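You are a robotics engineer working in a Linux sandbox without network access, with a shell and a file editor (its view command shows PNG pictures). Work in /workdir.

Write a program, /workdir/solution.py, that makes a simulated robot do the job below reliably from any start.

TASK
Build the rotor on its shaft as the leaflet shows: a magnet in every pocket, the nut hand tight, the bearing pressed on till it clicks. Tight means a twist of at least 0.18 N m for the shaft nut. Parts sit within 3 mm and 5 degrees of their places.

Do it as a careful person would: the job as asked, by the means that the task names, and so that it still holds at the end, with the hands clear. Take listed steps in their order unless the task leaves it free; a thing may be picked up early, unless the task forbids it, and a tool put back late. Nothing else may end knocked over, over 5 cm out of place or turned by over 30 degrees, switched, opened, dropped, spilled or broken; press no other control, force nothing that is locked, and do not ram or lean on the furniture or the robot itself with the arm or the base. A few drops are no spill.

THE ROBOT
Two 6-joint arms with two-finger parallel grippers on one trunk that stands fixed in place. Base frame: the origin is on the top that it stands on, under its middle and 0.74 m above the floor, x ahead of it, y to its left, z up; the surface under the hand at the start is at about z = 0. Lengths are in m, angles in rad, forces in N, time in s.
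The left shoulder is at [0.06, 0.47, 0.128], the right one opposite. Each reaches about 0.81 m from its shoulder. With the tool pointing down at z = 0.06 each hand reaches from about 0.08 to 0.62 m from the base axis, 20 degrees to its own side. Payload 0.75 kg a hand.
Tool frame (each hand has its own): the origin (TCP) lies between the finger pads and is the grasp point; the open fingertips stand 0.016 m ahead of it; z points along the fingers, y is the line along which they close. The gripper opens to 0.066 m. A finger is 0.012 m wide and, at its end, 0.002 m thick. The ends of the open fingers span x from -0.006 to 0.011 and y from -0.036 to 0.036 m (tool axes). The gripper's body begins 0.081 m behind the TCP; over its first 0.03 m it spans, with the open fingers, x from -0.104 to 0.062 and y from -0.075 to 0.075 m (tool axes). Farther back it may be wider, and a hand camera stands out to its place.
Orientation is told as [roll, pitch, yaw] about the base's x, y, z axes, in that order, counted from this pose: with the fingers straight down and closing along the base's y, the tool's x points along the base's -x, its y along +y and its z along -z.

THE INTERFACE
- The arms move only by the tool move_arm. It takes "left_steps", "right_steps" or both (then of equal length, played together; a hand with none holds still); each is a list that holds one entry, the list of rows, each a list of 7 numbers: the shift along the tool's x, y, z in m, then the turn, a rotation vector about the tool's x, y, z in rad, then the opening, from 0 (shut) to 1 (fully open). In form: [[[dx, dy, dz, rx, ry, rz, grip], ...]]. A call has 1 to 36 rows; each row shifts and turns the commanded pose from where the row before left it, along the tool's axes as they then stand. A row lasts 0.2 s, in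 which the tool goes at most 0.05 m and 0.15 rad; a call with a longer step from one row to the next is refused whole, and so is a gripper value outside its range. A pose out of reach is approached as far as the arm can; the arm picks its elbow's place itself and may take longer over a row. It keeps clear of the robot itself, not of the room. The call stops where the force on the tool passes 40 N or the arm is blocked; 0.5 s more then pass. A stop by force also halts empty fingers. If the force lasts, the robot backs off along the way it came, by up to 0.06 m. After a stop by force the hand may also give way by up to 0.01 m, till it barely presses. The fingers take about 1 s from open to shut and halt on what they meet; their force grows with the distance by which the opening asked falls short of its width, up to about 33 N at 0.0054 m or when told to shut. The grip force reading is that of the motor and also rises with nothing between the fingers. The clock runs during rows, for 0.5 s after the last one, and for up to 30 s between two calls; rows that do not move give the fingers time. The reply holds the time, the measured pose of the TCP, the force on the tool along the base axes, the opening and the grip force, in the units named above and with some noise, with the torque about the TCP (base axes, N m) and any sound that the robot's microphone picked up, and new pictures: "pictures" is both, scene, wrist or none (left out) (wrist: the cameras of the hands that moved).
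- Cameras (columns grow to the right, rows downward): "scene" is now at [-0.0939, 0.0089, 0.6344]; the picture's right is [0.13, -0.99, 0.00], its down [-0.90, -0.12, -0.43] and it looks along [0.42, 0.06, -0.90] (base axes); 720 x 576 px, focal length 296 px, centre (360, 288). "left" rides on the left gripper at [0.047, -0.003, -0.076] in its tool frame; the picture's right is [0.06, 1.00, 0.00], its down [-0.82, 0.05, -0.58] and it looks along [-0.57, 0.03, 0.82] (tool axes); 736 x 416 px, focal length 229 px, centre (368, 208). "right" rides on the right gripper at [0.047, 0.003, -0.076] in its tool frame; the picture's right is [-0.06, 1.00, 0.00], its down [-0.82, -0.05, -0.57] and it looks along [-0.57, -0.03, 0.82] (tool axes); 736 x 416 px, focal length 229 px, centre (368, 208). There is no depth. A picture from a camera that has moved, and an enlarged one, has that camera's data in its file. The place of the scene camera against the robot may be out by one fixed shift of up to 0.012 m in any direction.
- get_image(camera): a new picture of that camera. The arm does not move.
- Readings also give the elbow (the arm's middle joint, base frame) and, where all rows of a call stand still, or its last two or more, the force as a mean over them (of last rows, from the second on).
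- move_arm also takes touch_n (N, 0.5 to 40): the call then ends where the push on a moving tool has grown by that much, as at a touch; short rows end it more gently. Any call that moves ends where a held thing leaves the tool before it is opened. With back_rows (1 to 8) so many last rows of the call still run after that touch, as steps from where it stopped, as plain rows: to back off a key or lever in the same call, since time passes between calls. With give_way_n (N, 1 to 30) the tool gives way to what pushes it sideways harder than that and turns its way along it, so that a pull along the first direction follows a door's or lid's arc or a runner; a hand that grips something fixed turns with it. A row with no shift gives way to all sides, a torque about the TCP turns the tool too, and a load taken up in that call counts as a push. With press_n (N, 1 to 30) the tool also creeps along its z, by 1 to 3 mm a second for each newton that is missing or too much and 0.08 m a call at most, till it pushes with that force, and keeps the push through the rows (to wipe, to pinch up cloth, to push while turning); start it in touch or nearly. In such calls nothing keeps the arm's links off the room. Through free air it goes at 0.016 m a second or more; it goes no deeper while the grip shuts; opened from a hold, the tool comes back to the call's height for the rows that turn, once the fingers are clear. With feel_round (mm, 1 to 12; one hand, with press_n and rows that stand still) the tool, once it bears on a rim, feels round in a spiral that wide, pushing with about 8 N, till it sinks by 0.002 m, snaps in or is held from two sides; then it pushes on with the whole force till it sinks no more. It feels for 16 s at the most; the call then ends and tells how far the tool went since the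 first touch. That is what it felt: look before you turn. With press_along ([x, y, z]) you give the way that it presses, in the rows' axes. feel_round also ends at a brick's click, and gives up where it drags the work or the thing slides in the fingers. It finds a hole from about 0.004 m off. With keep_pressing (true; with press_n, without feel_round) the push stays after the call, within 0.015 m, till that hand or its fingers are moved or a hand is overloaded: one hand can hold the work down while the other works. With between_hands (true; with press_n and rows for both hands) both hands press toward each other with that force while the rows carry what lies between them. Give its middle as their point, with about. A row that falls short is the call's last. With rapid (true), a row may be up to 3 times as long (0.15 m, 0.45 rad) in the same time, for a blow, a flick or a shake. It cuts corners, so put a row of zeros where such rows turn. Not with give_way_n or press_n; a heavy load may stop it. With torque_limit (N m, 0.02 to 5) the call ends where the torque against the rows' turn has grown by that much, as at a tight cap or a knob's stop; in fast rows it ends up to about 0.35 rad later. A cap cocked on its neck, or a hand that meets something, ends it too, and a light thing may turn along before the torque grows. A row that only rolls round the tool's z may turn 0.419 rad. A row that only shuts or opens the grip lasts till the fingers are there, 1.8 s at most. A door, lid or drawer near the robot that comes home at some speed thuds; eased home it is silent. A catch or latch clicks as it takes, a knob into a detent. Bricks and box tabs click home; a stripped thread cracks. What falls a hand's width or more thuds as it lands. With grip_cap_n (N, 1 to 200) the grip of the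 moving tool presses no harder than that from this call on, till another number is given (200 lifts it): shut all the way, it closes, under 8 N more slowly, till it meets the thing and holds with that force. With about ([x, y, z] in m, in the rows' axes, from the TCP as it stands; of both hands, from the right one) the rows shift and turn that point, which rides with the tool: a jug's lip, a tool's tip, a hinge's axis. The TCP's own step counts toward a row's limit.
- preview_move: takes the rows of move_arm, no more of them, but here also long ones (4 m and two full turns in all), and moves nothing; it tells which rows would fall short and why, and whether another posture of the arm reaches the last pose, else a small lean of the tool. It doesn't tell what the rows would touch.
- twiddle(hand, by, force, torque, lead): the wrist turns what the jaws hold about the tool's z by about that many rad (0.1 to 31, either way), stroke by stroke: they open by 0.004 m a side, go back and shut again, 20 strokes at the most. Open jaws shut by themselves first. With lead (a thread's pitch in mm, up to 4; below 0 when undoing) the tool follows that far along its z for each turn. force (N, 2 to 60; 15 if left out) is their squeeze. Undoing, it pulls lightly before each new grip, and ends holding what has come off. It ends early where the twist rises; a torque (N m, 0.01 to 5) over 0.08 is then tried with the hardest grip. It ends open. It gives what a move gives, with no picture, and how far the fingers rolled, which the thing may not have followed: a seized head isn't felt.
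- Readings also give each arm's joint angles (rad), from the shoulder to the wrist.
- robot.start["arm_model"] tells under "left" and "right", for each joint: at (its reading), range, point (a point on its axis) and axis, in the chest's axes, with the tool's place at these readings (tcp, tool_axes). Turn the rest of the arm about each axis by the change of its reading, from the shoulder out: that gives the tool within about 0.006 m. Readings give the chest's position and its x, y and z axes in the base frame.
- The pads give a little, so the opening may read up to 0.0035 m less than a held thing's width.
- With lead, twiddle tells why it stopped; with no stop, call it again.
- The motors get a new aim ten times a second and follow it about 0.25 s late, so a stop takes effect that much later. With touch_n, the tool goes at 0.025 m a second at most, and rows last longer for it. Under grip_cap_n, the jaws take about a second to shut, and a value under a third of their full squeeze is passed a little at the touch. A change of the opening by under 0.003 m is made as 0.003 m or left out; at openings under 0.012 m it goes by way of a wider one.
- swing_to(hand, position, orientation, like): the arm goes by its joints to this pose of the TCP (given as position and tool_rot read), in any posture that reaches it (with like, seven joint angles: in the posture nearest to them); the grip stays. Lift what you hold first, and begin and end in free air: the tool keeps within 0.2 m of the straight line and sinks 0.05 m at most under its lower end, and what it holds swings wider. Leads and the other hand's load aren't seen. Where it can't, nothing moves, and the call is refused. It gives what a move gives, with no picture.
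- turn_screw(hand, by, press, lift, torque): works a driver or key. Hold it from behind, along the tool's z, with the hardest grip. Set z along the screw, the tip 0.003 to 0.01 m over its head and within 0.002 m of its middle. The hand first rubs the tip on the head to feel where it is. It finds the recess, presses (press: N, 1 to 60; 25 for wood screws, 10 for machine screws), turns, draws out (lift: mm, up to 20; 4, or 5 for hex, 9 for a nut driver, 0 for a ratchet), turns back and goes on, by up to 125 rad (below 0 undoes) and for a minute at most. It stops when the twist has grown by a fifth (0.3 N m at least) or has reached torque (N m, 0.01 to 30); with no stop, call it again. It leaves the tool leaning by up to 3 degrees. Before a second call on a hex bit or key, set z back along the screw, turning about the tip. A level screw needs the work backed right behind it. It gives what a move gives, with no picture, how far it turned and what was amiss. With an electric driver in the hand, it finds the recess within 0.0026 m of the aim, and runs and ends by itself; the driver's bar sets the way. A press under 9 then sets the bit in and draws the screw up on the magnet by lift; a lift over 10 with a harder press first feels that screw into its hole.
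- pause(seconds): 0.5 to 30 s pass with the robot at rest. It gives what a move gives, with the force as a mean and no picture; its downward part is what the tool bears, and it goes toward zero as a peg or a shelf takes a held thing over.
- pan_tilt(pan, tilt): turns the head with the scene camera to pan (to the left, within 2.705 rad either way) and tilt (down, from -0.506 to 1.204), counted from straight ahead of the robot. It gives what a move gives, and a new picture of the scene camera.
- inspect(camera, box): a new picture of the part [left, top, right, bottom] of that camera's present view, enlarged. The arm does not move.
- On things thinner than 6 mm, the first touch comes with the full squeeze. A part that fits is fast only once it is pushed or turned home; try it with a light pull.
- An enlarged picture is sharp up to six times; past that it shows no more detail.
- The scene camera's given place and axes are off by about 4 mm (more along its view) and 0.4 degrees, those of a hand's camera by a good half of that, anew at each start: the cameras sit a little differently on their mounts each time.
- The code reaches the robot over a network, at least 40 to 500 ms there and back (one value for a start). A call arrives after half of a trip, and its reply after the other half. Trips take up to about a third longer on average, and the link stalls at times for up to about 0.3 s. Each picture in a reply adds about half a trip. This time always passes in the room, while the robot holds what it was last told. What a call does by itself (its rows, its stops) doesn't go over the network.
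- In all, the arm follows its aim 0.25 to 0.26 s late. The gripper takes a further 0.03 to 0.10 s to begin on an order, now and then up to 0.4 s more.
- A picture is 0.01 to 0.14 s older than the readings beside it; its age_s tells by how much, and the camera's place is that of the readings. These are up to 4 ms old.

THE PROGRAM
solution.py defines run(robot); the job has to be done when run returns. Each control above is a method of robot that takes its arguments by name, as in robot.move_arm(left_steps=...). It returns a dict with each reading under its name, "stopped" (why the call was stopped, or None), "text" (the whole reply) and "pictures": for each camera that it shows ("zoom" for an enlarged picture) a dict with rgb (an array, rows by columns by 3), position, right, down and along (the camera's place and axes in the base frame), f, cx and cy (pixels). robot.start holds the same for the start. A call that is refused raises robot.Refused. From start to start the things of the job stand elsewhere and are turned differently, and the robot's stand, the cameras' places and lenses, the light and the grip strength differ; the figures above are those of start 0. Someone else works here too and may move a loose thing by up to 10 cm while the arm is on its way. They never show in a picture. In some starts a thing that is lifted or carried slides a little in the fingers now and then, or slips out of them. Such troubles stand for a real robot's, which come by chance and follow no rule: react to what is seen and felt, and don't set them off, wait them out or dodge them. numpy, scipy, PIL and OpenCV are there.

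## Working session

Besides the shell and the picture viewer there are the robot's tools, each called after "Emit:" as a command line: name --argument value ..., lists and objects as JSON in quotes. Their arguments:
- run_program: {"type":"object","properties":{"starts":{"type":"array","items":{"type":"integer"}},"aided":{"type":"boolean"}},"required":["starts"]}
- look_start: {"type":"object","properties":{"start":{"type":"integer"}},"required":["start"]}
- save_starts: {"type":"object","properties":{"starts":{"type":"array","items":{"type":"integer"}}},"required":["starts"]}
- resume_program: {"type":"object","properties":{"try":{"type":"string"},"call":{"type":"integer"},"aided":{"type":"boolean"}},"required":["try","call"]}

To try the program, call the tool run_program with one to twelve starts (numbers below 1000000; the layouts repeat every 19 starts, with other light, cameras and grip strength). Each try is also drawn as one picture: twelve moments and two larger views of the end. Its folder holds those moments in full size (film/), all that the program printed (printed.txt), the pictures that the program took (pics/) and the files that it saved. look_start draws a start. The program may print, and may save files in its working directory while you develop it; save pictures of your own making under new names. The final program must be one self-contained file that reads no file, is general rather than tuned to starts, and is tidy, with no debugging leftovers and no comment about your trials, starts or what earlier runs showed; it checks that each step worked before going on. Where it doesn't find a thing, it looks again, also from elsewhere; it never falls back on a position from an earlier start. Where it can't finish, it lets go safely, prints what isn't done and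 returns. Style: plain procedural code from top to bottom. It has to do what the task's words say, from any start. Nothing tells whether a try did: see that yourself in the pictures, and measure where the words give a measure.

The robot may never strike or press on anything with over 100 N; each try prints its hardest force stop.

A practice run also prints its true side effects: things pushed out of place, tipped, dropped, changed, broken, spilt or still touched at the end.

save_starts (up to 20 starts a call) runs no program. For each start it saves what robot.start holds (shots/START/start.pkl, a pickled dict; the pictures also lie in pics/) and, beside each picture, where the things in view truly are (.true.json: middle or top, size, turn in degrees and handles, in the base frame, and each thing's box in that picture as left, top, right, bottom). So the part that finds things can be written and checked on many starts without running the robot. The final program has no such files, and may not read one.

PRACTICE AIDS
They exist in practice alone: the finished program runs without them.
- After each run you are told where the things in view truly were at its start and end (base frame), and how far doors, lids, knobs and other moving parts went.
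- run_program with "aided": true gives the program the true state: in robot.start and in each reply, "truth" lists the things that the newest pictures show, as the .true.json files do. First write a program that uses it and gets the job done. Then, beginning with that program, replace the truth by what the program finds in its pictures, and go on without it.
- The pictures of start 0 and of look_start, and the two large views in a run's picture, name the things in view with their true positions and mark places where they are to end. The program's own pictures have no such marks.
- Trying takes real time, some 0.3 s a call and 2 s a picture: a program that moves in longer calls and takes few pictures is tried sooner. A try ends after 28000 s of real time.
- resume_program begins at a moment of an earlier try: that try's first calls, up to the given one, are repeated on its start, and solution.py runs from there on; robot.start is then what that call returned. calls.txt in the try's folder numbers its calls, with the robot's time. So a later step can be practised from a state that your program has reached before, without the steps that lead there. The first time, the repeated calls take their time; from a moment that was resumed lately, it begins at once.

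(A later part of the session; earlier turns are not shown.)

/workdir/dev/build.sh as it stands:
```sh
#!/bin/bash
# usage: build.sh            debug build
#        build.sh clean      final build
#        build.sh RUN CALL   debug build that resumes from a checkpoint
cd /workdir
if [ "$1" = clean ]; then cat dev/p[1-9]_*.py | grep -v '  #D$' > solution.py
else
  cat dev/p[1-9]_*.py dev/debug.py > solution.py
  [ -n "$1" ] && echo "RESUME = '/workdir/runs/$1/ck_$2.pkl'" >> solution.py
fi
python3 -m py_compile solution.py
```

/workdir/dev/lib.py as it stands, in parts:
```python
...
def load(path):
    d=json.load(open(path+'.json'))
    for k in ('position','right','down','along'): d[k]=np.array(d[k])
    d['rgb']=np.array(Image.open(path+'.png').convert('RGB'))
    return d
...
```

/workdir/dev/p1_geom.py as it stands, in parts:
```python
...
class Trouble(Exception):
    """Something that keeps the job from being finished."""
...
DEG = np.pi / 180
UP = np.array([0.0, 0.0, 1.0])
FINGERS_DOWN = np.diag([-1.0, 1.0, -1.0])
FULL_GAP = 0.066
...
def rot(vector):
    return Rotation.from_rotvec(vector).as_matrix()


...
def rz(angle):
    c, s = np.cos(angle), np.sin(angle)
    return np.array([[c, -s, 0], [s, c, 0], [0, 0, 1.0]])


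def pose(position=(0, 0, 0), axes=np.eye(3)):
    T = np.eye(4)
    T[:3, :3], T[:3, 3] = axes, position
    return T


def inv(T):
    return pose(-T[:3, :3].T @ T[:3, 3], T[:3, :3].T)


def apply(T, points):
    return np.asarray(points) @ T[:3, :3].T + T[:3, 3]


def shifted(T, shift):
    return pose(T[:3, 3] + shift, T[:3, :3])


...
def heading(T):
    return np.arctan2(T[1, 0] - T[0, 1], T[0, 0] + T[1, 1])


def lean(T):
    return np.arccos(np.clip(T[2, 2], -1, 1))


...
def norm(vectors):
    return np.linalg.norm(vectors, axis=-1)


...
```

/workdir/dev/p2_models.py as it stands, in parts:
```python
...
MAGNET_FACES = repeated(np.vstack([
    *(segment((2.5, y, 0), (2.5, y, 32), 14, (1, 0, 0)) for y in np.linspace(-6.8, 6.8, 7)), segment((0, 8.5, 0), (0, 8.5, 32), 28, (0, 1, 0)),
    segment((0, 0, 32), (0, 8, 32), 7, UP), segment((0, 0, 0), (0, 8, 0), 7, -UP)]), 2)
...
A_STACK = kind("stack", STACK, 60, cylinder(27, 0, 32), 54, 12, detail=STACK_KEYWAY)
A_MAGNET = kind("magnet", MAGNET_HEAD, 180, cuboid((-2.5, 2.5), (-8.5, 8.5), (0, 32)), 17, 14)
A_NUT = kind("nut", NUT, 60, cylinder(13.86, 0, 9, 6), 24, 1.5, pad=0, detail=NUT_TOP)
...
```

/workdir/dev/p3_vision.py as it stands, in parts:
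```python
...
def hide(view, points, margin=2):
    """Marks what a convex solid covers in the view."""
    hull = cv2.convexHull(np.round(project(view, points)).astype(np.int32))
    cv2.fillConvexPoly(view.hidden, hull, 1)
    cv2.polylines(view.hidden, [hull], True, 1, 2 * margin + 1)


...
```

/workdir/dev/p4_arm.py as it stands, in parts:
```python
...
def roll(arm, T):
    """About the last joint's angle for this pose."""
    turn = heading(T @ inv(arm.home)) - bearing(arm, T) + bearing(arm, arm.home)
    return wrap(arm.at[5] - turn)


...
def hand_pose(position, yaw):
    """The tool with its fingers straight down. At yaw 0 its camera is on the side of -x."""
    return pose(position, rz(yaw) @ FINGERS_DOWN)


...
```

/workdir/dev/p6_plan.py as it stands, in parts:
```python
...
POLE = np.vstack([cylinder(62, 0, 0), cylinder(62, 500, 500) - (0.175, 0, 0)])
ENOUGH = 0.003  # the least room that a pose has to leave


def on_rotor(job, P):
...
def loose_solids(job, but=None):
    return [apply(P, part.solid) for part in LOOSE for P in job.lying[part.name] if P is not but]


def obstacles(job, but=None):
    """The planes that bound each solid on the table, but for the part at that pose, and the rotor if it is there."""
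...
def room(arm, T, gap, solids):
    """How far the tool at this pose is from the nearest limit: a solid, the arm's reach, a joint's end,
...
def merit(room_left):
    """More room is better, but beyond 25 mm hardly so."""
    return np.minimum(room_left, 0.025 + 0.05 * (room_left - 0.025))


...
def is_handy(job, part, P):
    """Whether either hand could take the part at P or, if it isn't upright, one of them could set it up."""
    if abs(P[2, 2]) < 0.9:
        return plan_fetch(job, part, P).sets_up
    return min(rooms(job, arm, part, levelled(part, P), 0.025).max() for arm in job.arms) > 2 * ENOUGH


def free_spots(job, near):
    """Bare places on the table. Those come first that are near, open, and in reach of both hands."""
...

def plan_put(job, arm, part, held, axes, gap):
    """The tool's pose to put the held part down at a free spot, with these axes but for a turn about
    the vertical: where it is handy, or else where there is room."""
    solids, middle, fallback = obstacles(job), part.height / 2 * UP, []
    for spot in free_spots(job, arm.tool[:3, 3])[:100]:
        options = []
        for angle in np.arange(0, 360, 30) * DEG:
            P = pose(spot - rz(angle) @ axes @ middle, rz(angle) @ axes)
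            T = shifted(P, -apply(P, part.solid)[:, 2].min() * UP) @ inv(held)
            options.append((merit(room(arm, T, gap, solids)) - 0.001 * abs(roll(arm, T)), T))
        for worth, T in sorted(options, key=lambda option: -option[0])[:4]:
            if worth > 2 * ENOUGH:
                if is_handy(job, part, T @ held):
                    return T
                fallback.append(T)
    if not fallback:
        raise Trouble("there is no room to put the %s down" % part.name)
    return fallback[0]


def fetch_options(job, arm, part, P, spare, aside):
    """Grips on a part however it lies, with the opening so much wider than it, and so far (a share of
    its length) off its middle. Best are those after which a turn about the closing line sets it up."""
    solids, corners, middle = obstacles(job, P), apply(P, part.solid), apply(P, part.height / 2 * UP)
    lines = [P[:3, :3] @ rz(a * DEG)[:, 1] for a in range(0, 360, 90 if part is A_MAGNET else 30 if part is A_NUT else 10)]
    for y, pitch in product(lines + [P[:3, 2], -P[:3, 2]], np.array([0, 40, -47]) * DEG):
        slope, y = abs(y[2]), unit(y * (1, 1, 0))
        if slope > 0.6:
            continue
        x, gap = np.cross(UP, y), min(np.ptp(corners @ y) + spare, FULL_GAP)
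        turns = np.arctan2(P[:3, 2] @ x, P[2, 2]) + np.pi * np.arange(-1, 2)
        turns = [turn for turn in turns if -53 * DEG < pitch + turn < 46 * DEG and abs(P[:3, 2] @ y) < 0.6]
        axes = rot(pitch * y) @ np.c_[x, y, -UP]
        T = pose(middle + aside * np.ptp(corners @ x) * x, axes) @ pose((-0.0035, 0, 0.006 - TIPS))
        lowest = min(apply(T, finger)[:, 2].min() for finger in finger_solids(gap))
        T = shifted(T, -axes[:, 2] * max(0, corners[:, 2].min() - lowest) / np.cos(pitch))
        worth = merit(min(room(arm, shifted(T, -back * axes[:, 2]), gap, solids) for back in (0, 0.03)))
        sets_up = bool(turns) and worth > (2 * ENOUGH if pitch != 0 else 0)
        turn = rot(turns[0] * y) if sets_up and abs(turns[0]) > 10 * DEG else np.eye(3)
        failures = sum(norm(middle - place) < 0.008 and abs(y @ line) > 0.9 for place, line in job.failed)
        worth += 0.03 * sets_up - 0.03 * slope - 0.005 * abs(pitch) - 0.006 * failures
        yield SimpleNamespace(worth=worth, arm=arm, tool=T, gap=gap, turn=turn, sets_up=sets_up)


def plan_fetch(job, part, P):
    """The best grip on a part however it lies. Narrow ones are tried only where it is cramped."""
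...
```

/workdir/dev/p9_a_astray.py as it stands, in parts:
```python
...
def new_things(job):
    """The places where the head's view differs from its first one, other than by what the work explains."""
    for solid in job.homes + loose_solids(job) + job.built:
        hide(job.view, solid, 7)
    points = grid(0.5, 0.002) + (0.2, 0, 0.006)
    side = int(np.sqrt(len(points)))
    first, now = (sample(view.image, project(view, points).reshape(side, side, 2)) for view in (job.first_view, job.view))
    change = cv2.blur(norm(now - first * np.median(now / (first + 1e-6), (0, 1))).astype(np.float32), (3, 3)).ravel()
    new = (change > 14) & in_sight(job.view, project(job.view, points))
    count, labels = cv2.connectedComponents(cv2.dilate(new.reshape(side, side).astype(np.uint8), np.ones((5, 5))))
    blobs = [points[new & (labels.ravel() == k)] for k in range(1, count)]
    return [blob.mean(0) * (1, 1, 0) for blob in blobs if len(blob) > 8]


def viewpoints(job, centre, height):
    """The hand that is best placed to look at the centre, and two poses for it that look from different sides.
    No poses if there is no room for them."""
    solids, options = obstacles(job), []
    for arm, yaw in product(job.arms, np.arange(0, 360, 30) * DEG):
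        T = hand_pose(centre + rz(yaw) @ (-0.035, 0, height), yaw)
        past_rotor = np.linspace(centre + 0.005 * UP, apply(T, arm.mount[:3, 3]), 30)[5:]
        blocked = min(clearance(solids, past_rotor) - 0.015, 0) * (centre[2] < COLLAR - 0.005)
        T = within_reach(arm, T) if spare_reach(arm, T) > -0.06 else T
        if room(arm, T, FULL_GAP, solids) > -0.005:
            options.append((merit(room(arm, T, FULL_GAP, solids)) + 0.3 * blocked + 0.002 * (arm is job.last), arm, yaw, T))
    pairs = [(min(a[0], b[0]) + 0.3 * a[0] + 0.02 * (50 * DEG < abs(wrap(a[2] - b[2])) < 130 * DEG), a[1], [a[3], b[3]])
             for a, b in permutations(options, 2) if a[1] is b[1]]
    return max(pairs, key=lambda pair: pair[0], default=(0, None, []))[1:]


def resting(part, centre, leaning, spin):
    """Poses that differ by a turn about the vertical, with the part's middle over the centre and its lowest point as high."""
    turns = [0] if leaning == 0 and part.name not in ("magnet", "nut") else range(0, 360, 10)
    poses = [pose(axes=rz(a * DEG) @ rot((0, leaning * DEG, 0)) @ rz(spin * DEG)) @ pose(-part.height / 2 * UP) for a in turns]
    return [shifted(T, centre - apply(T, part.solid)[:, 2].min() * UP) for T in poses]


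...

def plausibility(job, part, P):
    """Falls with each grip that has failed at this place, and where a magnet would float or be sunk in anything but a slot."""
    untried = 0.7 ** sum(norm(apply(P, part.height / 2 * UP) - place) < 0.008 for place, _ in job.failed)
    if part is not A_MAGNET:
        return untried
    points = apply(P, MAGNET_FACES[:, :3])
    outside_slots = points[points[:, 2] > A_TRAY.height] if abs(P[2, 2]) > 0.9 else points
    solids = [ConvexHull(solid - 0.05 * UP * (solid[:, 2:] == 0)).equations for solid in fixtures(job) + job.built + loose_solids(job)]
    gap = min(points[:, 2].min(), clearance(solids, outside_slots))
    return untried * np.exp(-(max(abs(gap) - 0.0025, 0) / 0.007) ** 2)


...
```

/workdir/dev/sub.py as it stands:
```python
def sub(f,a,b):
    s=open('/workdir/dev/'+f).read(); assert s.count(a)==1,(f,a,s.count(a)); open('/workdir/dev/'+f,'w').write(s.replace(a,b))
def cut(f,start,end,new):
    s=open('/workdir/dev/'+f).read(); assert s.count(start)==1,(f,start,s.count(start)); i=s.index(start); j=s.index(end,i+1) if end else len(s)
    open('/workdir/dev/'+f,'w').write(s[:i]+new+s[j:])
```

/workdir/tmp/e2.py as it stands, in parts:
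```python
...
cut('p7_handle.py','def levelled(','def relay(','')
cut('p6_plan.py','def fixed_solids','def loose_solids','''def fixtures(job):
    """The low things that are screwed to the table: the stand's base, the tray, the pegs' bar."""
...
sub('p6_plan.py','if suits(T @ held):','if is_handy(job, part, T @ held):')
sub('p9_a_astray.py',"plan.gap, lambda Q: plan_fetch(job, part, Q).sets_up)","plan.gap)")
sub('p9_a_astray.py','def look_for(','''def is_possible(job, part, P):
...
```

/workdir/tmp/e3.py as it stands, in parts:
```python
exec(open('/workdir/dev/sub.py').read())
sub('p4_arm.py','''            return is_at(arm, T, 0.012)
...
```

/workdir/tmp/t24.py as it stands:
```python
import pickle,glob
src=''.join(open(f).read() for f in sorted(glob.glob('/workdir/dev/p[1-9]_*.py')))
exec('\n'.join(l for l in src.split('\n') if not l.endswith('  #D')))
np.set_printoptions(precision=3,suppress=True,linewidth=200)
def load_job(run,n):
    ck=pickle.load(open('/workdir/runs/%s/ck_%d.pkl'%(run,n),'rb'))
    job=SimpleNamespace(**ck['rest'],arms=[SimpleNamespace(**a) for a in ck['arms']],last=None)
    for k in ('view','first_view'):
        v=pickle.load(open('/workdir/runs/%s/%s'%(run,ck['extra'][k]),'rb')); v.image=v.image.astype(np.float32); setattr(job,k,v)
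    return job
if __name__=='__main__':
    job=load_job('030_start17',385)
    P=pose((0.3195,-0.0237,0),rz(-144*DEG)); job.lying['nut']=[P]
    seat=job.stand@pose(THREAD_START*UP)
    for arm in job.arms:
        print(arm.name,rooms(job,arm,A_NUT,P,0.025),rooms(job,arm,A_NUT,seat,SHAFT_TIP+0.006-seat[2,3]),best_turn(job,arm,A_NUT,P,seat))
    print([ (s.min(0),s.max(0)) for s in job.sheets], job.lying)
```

View /workdir/tmp/m.png

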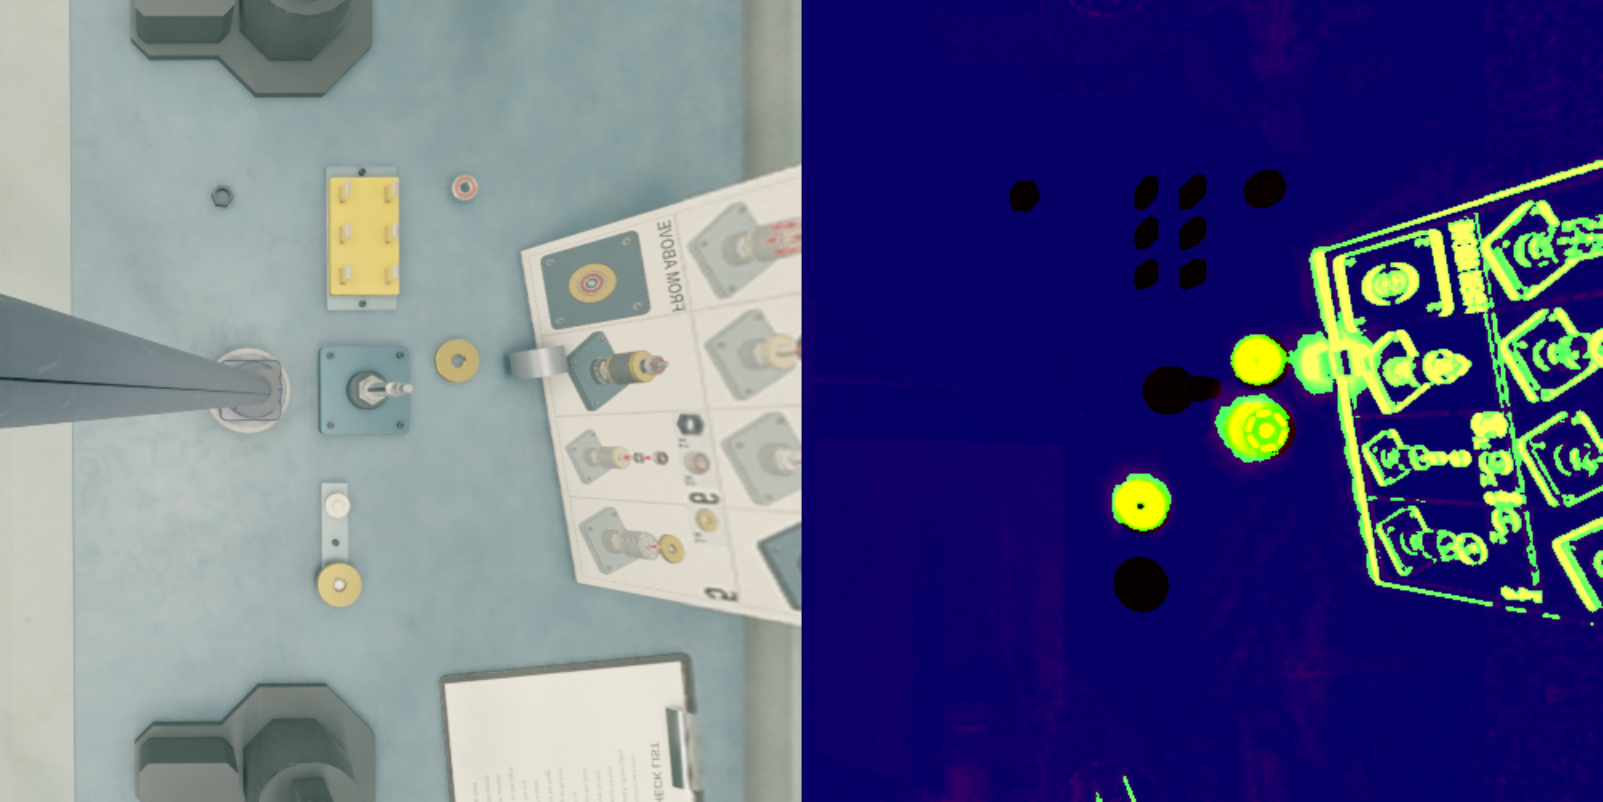

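```bash
cd /workdir; grep -E 'stand|scene' runs/035_start77/log.txt | head -12 | cut -c1-200; sed -n '/\[111   150s\] fetch/,$p' runs/035_start77/log.txt | cut -c1-200 | head -24; ls runs/035_start77/film; tail -5 runs/035_start77/calls.txt | cut -c1-200; cat runs/035_start77/printed.txt | tail -12 | cut -c1-300
cat > tmp/t31.py <<'E'
exec(open('/workdir/tmp/t24.py').read().split("if __name__")[0])
job=load_job('035_start78',107)
v=pickle.load(open('/workdir/runs/035_start78/view_139.pkl','rb')); v.image=v.image.astype(np.float32); job.view=v
job.lying['nut']=[]
P=pose((0.2537,-0.073,0.013),rz(-145.7*DEG)@rot((0,89.1*DEG,0)))
for a in range(0,360,5):
    Q=pose((0.2537,-0.073,0.013),rz(a*DEG)@rot((0,89.1*DEG,0)))
    Q=shifted(Q,np.array((0.249,-0.074,0.013))-apply(Q,A_NUT.height/2*UP))
    if norm(Q[:3,3]-P[:3,3])<0.0012:
        plan=plan_fetch(job,A_NUT,Q); print(a,plan.arm.name,plan.worth,plan.tool[:3,3],heading(plan.tool)/DEG,lean(plan.tool)/DEG,plan.sets_up)
        arm=plan.arm; held=inv(plan.tool)@Q; arm.tool=plan.tool
        spots=free_spots(job,arm.tool[:3,3]); print(len(spots),spots[:3])
        axes=plan.turn@Q[:3,:3]; solids=obstacles(job); middle=A_NUT.height/2*UP
        for spot in spots[:3]:
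            r=[]
            for angle in np.arange(0,360,30)*DEG:
                PP = pose(spot - rz(angle) @ axes @ middle, rz(angle) @ axes)
                T = shifted(PP, -apply(PP, A_NUT.solid)[:, 2].min() * UP) @ inv(held)
                r.append(room(arm,T,plan.gap,solids))
            print(np.array(r)*1000,lean(T)/DEG)
E
ls runs/035_start78/*.pkl; python3 tmp/t31.py
```

```text
[ 10     6s]   locate stand ['0.81 [251.1  -1.    0.4  -0. ]', '0.16 [ 38.5 425.5   0.   75. ]', '0.14 [349.4 -79.3   0.2   9.2]', '0.12 [ 255.9 -184.7   -0.2   75.8]']
[ 10     6s] scene stand [array([251.1,  -1. ,   0.4,  -0. ,   0.1])] 0.6s
[ 10     6s] scene tray [array([ 252.7, -192.1,   -1.8,   -0. ,    0.1])] 0.7s
[ 10     6s] scene disc [array([217.5, 238.4,  11.7,   0. ,   0.2]), array([217.5, 141.7,  11.6,  -0. ,   0.1])] 0.3s
[ 10     6s] scene stack [array([376.4, -94.9,  -0.5,  45. ,   0.1])] 1.5s
[ 10     6s] scene bearing [array([ 61.9, -95.2,  -1. ,   0. ,   0. ])] 1.1s
[ 10     6s] scene nut [array([376.9, 136.2,  -0.5,  41.5,   0. ])] 1.3s
[ 30    45s] stand [251.1  -1.    0.  180.    0. ]
[111   150s] fetch left 0.038 [ 396.3  -69.4   19.  -180.   140. ] 66.0 True [0.  0.  0.  0.  0.4]
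[120   172s] again 1.01 [ 0.9 -0.8  1.5  0.  -0.2 -0. ] TRUE [405 -69  16] 12.0
[125   177s] again 0.99 [ 0.1  0.2 -0.1  0.1 -0.2 -0. ] TRUE [405 -69  16] 12.0
[127   181s]    touch z 28.1 [-0.3  0.7  0.9  0.2 -0.2  0.3] F [-1.38, 3.77, 0.07] gap 66.0
[128   182s]    touch z 25.6 [-0.  -0.7  0.7 -0.  -0.1 -0.1] F [-1.67, 4.37, 0.37] gap 66.0
[129   184s]    touch z 23.2 [ 0.3 -2.4  0.6 -0.  -0.1 -0.3] F [-1.94, 4.65, 0.16] gap 66.0
[130   186s]    touch z 22.4 [ 0.  -1.8  2.1 -0.1 -0.2 -0.2] F [0.67, -2.79, 0.5] gap 66.0
[131   187s]    touch z 20.7 [ 0.5 -1.6  2.7 -0.4 -0.2 -0.2] F [0.26, -0.46, 1.35] gap 66.0
[132   189s]    touch z 17.6 [-1.   0.1  1.9 -0.1 -0.1 -0. ] F [-0.84, 2.45, 0.47] gap 66.0
[133   190s]    shut z 16.4 [ 3.4  0.3 -3.9  0.3 -0.1  0.2] F [-1.16, 1.63, 1.73] gap 53.3
[134   192s]    lift z 16.7 [-1.1  1.9 -4.7  0.7  0.4  0.3] F [1.0, -1.24, -2.74] gap 53.3
[135   193s]    lift z 17.1 [-1.3  1.7 -8.3  0.6  0.4  0.2] F [1.01, -3.25, -4.39] gap 53.3
[136   195s] put at [128.   42.1  17.9 -89.  139.9] [128.   47.9   0.2  90.    0.4]
[137   197s]    >> move_arm ['stopped in row 5 (left hand): the arm was blocked; the commanded pose is now the measured one']
[138   198s]    >> move_arm ['stopped in row 5 (left hand): the arm was blocked; the commanded pose is now the measured one']
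[139   200s]    >> move_arm ['stopped in row 5 (left hand): the arm was blocked (hand on something outside); the commanded pose is now the measured one']
[139   200s] FAILED Traceback (most recent call last):
  File "solution.py", line 2007, in build
    recover(job, part, near, seat)
    ~~~~~~~^^^^^^^^^^^^^^^^^^^^^^^
  File "solution.py", line 1736, in recover
    P = fetch(job, part, P)
  File "solution.py", line 1724, in fetch
    return put_down(job, arm, part, held, plan.turn @ P[:3, :3], plan.gap)
00_0s.png
01_7s.png
02_27s.png
03_45s.png
04_63s.png
05_74s.png
06_91s.png
07_112s.png
08_133s.png
09_149s.png
10_176s.png
11_200s.png
135 192.9 s move_arm
136 194.7 s move_arm
137 197.1 s move_arm
138 198.5 s move_arm
139 200.1 s move_arm
disc ok 18; stack FAILED something is in the left hand's way; 
runs/035_start78/ck_107.pkl
runs/035_start78/ck_30.pkl
runs/035_start78/ck_71.pkl
runs/035_start78/meta.pkl
runs/035_start78/view_10.pkl
runs/035_start78/view_61.pkl
runs/035_start78/view_98.pklTraceback (most recent call last):
  File "/workdir/tmp/t31.py", line 3, in <module>
    v=pickle.load(open('/workdir/runs/035_start78/view_139.pkl','rb')); v.image=v.image.astype(np.float32); job.view=v
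                  ~~~~^^^^^^^^^^^^^^^^^^^^^^^^^^^^^^^^^^^^^^^^^^^^^^^
FileNotFoundError: [Errno 2] No such file or directory: '/workdir/runs/035_start78/view_139.pkl'
```

View /workdir/runs/035_start77/film/11_200s.png

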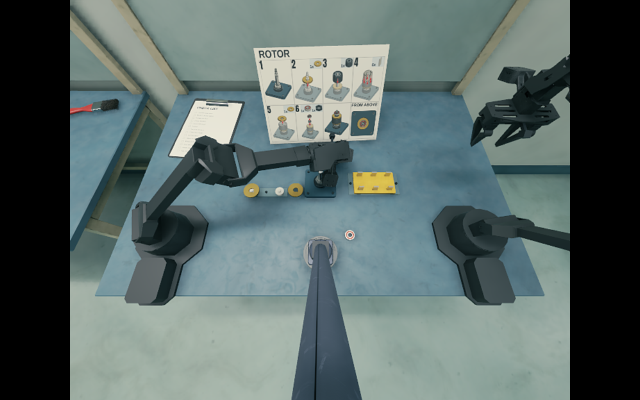

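```bash
cd /workdir; sed -i 's/view_139/view_98/' tmp/t31.py; python3 tmp/t31.py; python3 - <<'E'
import pickle,numpy as np
np.set_printoptions(precision=3,suppress=True,linewidth=200)
M=pickle.load(open('/workdir/runs/035_start77/meta.pkl','rb'))
for d in M['drives'][-9:]: print(d['n'],d['arm'],d['rows'],'goal',d['goal'],'q1',d['q1'],'aim',d['aim'],d['done'],d['w'])
E
```

```text
180 left 0.033818784981391375 [ 0.24  -0.074  0.019] 180.0 140.00000000000003 True
194 [[ 0.248 -0.072  0.   ]
 [ 0.248 -0.048  0.   ]
 [ 0.272 -0.048  0.   ]]
[ -86.802  -72.658  -19.       0.765  -15.723    2.362   -1.6    -19.733  -73.286 -111.202 -116.952  -89.746] 130.90000000000003
[-85.973 -71.798 -18.14    2.989 -41.036   4.436  -1.6    -1.6   -49.662 -88.148 -94.814 -77.077] 130.90000000000003
[-109.191  -95.015  -41.357   -1.581  -51.519    0.911   -1.6     -1.6    -54.352  -95.286 -104.558 -100.295] 130.90000000000003
185 left 0.033144642723127934 [ 0.244 -0.074  0.023] 4.999999999999987 133.00000000000003 True
194 [[ 0.248 -0.072  0.   ]
 [ 0.248 -0.048  0.   ]
 [ 0.272 -0.048  0.   ]]
[ -70.457  -55.816   -9.971   -7.997  -23.715    6.255    0.244  -15.247  -71.559 -102.118 -102.294  -72.061] 137.90000000000003
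[-69.622 -54.956  -9.111  -8.251 -21.517  -1.753   1.794  -3.253 -48.076 -79.236 -80.315 -65.069] 137.90000000000003
[-92.839 -72.032 -32.328  -3.901 -26.675  -1.753  -3.253  -3.253 -53.426 -86.905 -90.404 -88.287] 137.90000000000003
190 left 0.03314464272312793 [ 0.244 -0.075  0.023] 10.000000000000009 133.00000000000003 True
194 [[ 0.248 -0.072  0.   ]
 [ 0.248 -0.048  0.   ]
 [ 0.272 -0.048  0.   ]]
[ -70.622  -53.305   -3.424  -15.716  -26.184    2.932   -1.661  -26.073  -78.625 -104.313  -99.302  -68.924] 137.90000000000003
[-69.765 -53.069  -2.564 -16.314 -19.806   1.124   2.036  -7.647 -55.221 -81.563 -77.497 -68.095] 137.90000000000003
[-92.982 -63.862 -25.781 -11.957 -23.064   1.176  -3.253 -18.265 -60.933 -89.638 -87.974 -91.313] 137.90000000000003
195 left 0.03314464272312792 [ 0.244 -0.075  0.023] 15.000000000000009 133.00000000000003 True
194 [[ 0.248 -0.072  0.   ]
 [ 0.248 -0.048  0.   ]
 [ 0.272 -0.048  0.   ]]
[ -69.298  -47.345    2.365  -22.546  -10.7      1.458   -1.916  -36.388  -84.934 -105.645  -95.467  -70.494] 137.90000000000003
[-68.439 -47.345   3.225 -24.172 -19.898   6.08   -1.496 -12.678 -61.616 -83.035 -73.839 -69.658] 137.90000000000003
[-91.656 -59.264 -19.992 -19.794 -24.507   2.706  -3.253 -16.747 -67.703 -91.517 -84.696 -92.875] 137.90000000000003
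200 right 0.03263388413054099 [ 0.244 -0.076  0.023] 20.00000000000001 133.00000000000003 True
194 [[ 0.248 -0.072  0.   ]
 [ 0.248 -0.048  0.   ]
 [ 0.272 -0.048  0.   ]]
[-66.514 -39.185  -7.023 -12.102  -1.753   1.515  -1.545  -7.889  -7.743  -8.926 -48.014 -70.597] 137.90000000000003
[-65.654 -38.407 -39.154  -4.182 -13.111   4.043  -1.166  -7.208 -10.668  -8.097 -53.713 -69.738] 137.90000000000003
[-88.871 -53.305 -39.225  -1.753 -26.005  -3.253  -3.253 -11.431  -7.117 -31.315 -70.758 -92.955] 137.90000000000003
205 right 0.032035309433408925 [ 0.244 -0.076  0.023] 24.999999999999993 133.00000000000003 True
194 [[ 0.248 -0.072  0.   ]
 [ 0.248 -0.048  0.   ]
 [ 0.272 -0.048  0.   ]]
[-62.292 -27.109  -3.235 -26.57   -1.753   0.95   -3.253 -24.475  -0.684 -14.788 -59.264 -69.21 ] 137.90000000000003
[-61.432 -39.884 -16.782 -16.817  -1.753   3.429  -3.253 -14.57   -3.199 -13.959 -59.264 -68.35 ] 137.90000000000003
[-84.649 -47.345 -37.21   -1.753 -13.452  -3.253  -3.253 -18.92    0.57  -37.177 -77.97  -91.567] 137.90000000000003
130 left 2 goal [ 1.196  1.018  0.756 -0.713  1.194  1.708] q1 [ 1.198  1.02   0.747 -0.714  1.196  1.712] aim [ 1.195  1.009  0.761 -0.718  1.188  1.703] True [ 0.67 -2.79  0.5   0.05  0.06  0.07]
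131 left 2 goal [ 1.193  1.025  0.75  -0.713  1.191  1.71 ] q1 [ 1.193  1.021  0.75  -0.714  1.185  1.71 ] aim [ 1.192  1.029  0.756 -0.716  1.184  1.707] True [ 0.26 -0.46  1.35  0.07  0.04  0.01]
132 left 2 goal [ 1.19   1.032  0.743 -0.713  1.189  1.712] q1 [ 1.192  1.026  0.749 -0.714  1.189  1.71 ] aim [ 1.189  1.036  0.742 -0.715  1.197  1.71 ] True [-0.84  2.45  0.47 -0.03 -0.02  0.01]
134 left 1 goal [ 1.192  1.029  0.731 -0.711  1.207  1.722] q1 [ 1.192  1.038  0.727 -0.707  1.218  1.724] aim [ 1.193  1.005  0.731 -0.712  1.214  1.721] True [ 1.   -1.24 -2.74 -0.11 -0.07 -0.06]
135 left 1 goal [ 1.192  1.024  0.727 -0.709  1.214  1.728] q1 [ 1.192  1.035  0.73  -0.707  1.215  1.724] aim [ 1.192  1.001  0.728 -0.713  1.207  1.727] True [ 1.01 -3.25 -4.39  0.05  0.07  0.08]
136 left 5 goal [ 1.192  1.007  0.706 -0.699  1.243  1.754] q1 [ 1.192  1.03   0.703 -0.696  1.256  1.756] aim [ 1.193  0.983  0.706 -0.7    1.249  1.754] True [ 0.8  -2.   -5.6  -0.03 -0.04 -0.04]
137 left 10 goal [ 1.192  0.766  0.595 -0.652  1.549  1.99 ] q1 [ 1.192  1.003  0.756 -0.677  1.308  1.8  ] aim [ 1.192  1.003  0.756 -0.677  1.308  1.8  ] False [ 0.4  -1.1  -2.1   0.05  0.08  0.04]
138 left 11 goal [ 1.192  0.714  0.592 -0.648  1.668  2.076] q1 [ 1.2    0.99   0.795 -0.693  1.355  1.815] aim [ 1.2    0.99   0.795 -0.693  1.355  1.815] False [ 0.1   0.9  -3.6   0.04  0.03  0.08]
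139 left 13 goal [ 1.199  0.672  0.587 -0.683  1.767  2.145] q1 [ 1.207  0.941  0.881 -0.68   1.392  1.827] aim [ 1.207  0.941  0.881 -0.68   1.392  1.827] False [ 0.1  -2.4   1.9  -0.08  0.02 -0.01]
```

```bash
cd /workdir; mkdir -p dev/old/v8; cp dev/p*.py dev/old/v8/; python3 - <<'E'
exec(open('/workdir/dev/sub.py').read())
cut('p6_plan.py','def plan_put','def fetch_options','''def plan_put(job, arm, part, held, axes, gap):
    """The tool's pose to put the held part down at a free spot, with these axes but for a turn about
    the vertical: where there is room, and if possible where the part is handy."""
    solids, middle, fallbacks = obstacles(job), part.height / 2 * UP, []
    for spot in free_spots(job, arm.tool[:3, 3])[:100]:
        options = []
        for angle in np.arange(0, 360, 30) * DEG:
            P = pose(spot - rz(angle) @ axes @ middle, rz(angle) @ axes)
            T = shifted(P, -apply(P, part.solid)[:, 2].min() * UP) @ inv(held)
            options.append((merit(room(arm, T, gap, solids)) - 0.001 * abs(roll(arm, T)), T))
        for worth, T in sorted(options, key=lambda option: -option[0])[:4]:
            if worth > 0:
                handy = is_handy(job, part, T @ held)
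                if handy and worth > 2 * ENOUGH:
                    return T
                fallbacks.append((min(worth, 2 * ENOUGH) + ENOUGH * handy, T))
    if not fallbacks:
        raise Trouble("there is no room to put the %s down" % part.name)
    return max(fallbacks, key=lambda option: option[0])[1]


''')
sub('p6_plan.py','''        worth = merit(min(room(arm, shifted(T, -back * axes[:, 2]), gap, solids) for back in (0, 0.03)))
''','''        worth = merit(min(room(arm, shifted(T, -back * axes[:, 2]), gap, solids) for back in (0, 0.03)))
        if part is A_STACK:
            worth = min(worth, HEAVY_REACH - norm((middle - arm.points[1])[:2]))
''')
sub('p6_plan.py','''ENOUGH = 0.003  # the least room that a pose has to leave
''','''ENOUGH = 0.003  # the least room that a pose has to leave
HEAVY_REACH = 0.6  # farther out, the shoulder does not lift the stack
''')
sub('p9_a_astray.py','''    for solid in job.homes + loose_solids(job) + job.built:
        hide(job.view, solid, 7)
''','''    for solid in job.homes + loose_solids(job) + job.built:
        hide(job.view, solid, 7)
    for sheet in job.sheets:
        hide(job.view, sheet, 16)
''')
sub('p9_a_astray.py','''    for arm, yaw in product(job.arms, np.arange(0, 360, 30) * DEG):
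        T = hand_pose(centre + rz(yaw) @ (-0.035, 0, height), yaw)
''','''    for arm, yaw, back in product(job.arms, np.arange(0, 360, 30) * DEG, (0.035, 0.11)):
        T = hand_pose(centre + rz(yaw) @ (-back, 0, height), yaw)
''')
sub('p9_a_astray.py','''            options.append((merit(room(arm, T, FULL_GAP, solids)) + 0.3 * blocked + 0.002 * (arm is job.last), arm, yaw, T))
''','''            options.append((merit(room(arm, T, FULL_GAP, solids)) + 0.3 * blocked - 0.4 * back + 0.002 * (arm is job.last), arm, yaw, T))
''')
cut('p9_a_astray.py','def plausibility','    points = apply(P, MAGNET_FACES','''def plausibility(job, part, P):
    """Falls with each grip that has failed at this place, where the shaft would pierce a ring
    other than through its bore, and where a magnet would float or be sunk in anything but a slot."""
    middle = apply(P, part.height / 2 * UP)
    untried = 0.7 ** sum(norm(middle - place) < 0.008 for place, _ in job.failed)
    if part is not A_MAGNET:
        off_axis = norm((middle - job.stand[:3, 3])[:2])
        return untried * (off_axis > 0.8 * part.radius or off_axis < 0.005 and abs(P[2, 2]) > 0.9)
''')
E
cat dev/sub.py; cat > tmp/t32.py <<'E'
exec(open('/workdir/tmp/t24.py').read().split("if __name__")[0])
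import glob,time
job=load_job('035_start75',100)
v=pickle.load(open('/workdir/runs/035_start75/view_135.pkl','rb')); v.image=v.image.astype(np.float32); job.view=v
print(np.round(np.array(new_things(job))*1000)[:,:2].tolist())
def vp(job,c,h):
    t=time.time(); arm,ps=viewpoints(job,np.array(c),h); print(c,arm and arm.name,[(np.round(T[:3,3]*1000).tolist(),round(heading(T@inv(pose(axes=FINGERS_DOWN)))/DEG)) for T in ps],'%.1fs'%(time.time()-t))
vp(job,(0.345,-0.04,0),0.105)
job=load_job('035_start76',74); vp(job,(0.45,-0.075,0),0.105)
print(glob.glob('/workdir/runs/035_start70/ck*'))
job=load_job('035_start70',int(sorted(glob.glob('/workdir/runs/035_start70/ck*'),key=lambda s:int(s.split('_')[-1][:-4]))[-1].split('_')[-1][:-4]))
vp(job,(0.008,-0.074,0),0.105); vp(job,(0.2,0.1,0),0.105)
P=pose((0.02,-0.075,0.002),rz(53*DEG)@rot((0,90*DEG,0)))
for sp in (0,90):
  for a in (53,143):
    Q=resting(A_MAGNET,np.array((0.02,-0.075,0)),90,sp)[a//10]; pl=plan_fetch(job,A_MAGNET,Q); print(sp,a,apply(Q,0.016*UP),pl.worth,pl.arm.name,lean(pl.tool)/DEG,pl.gap)
E
python3 tmp/t32.py
```

```text
def sub(f,a,b):
    s=open('/workdir/dev/'+f).read(); assert s.count(a)==1,(f,a,s.count(a)); open('/workdir/dev/'+f,'w').write(s.replace(a,b))
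def cut(f,start,end,new):
    s=open('/workdir/dev/'+f).read(); assert s.count(start)==1,(f,start,s.count(start)); i=s.index(start); j=s.index(end,i+1) if end else len(s)
    open('/workdir/dev/'+f,'w').write(s[:i]+new+s[j:])
[[251.0, -72.0], [333.0, -45.0], [247.0, 26.0], [119.0, 109.0], [108.0, 486.0], [70.0, 497.0]]
(0.345, -0.04, 0) left [([327.0, -10.0, 105.0], -60), ([318.0, -51.0, 105.0], 60)] 0.3s
(0.45, -0.075, 0) right [([340.0, -75.0, 105.0], 0), ([355.0, -130.0, 105.0], 30)] 0.2s
['/workdir/runs/035_start70/ck_110.pkl', '/workdir/runs/035_start70/ck_155.pkl', '/workdir/runs/035_start70/ck_30.pkl', '/workdir/runs/035_start70/ck_199.pkl']
(0.008, -0.074, 0) right [([103.0, -129.0, 105.0], 150), ([8.0, -184.0, 105.0], 90)] 0.2s
(0.2, 0.1, 0) left [([170.0, 118.0, 105.0], -30), ([200.0, 135.0, 105.0], -90)] 0.3s
0 53 [ 0.02  -0.075  0.003] 0.04001659292350839 right 133.00000000000003 0.024000000000000007
0 143 [ 0.02  -0.075  0.003] -0.0053755687173070495 right 133.00000000000003 0.039
90 53 [ 0.02  -0.075  0.009] 0.03434726704162311 right 133.00000000000003 0.011999999999999997
90 143 [ 0.02  -0.075  0.009] -0.016261132715810617 right 140.00000000000003 0.03900000000000001
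```

```bash
cd /workdir; python3 - <<'E'
exec(open('/workdir/dev/sub.py').read())
sub('p9_a_astray.py','''        if room(arm, T, FULL_GAP, solids) > -0.005:
            options.append((merit(room(arm, T, FULL_GAP, solids)) + 0.3 * blocked''','''        room_left = room(arm, T, FULL_GAP, solids)
        if room_left > -0.005:
            options.append((merit(room_left) + 0.3 * blocked''')
E
dev/build.sh; cat tmp/drop.py >> solution.py; echo "SEED=1; ORDER=['disc','stack','nut','magnet','bearing']" >> solution.py
```

```text
(no output)
```

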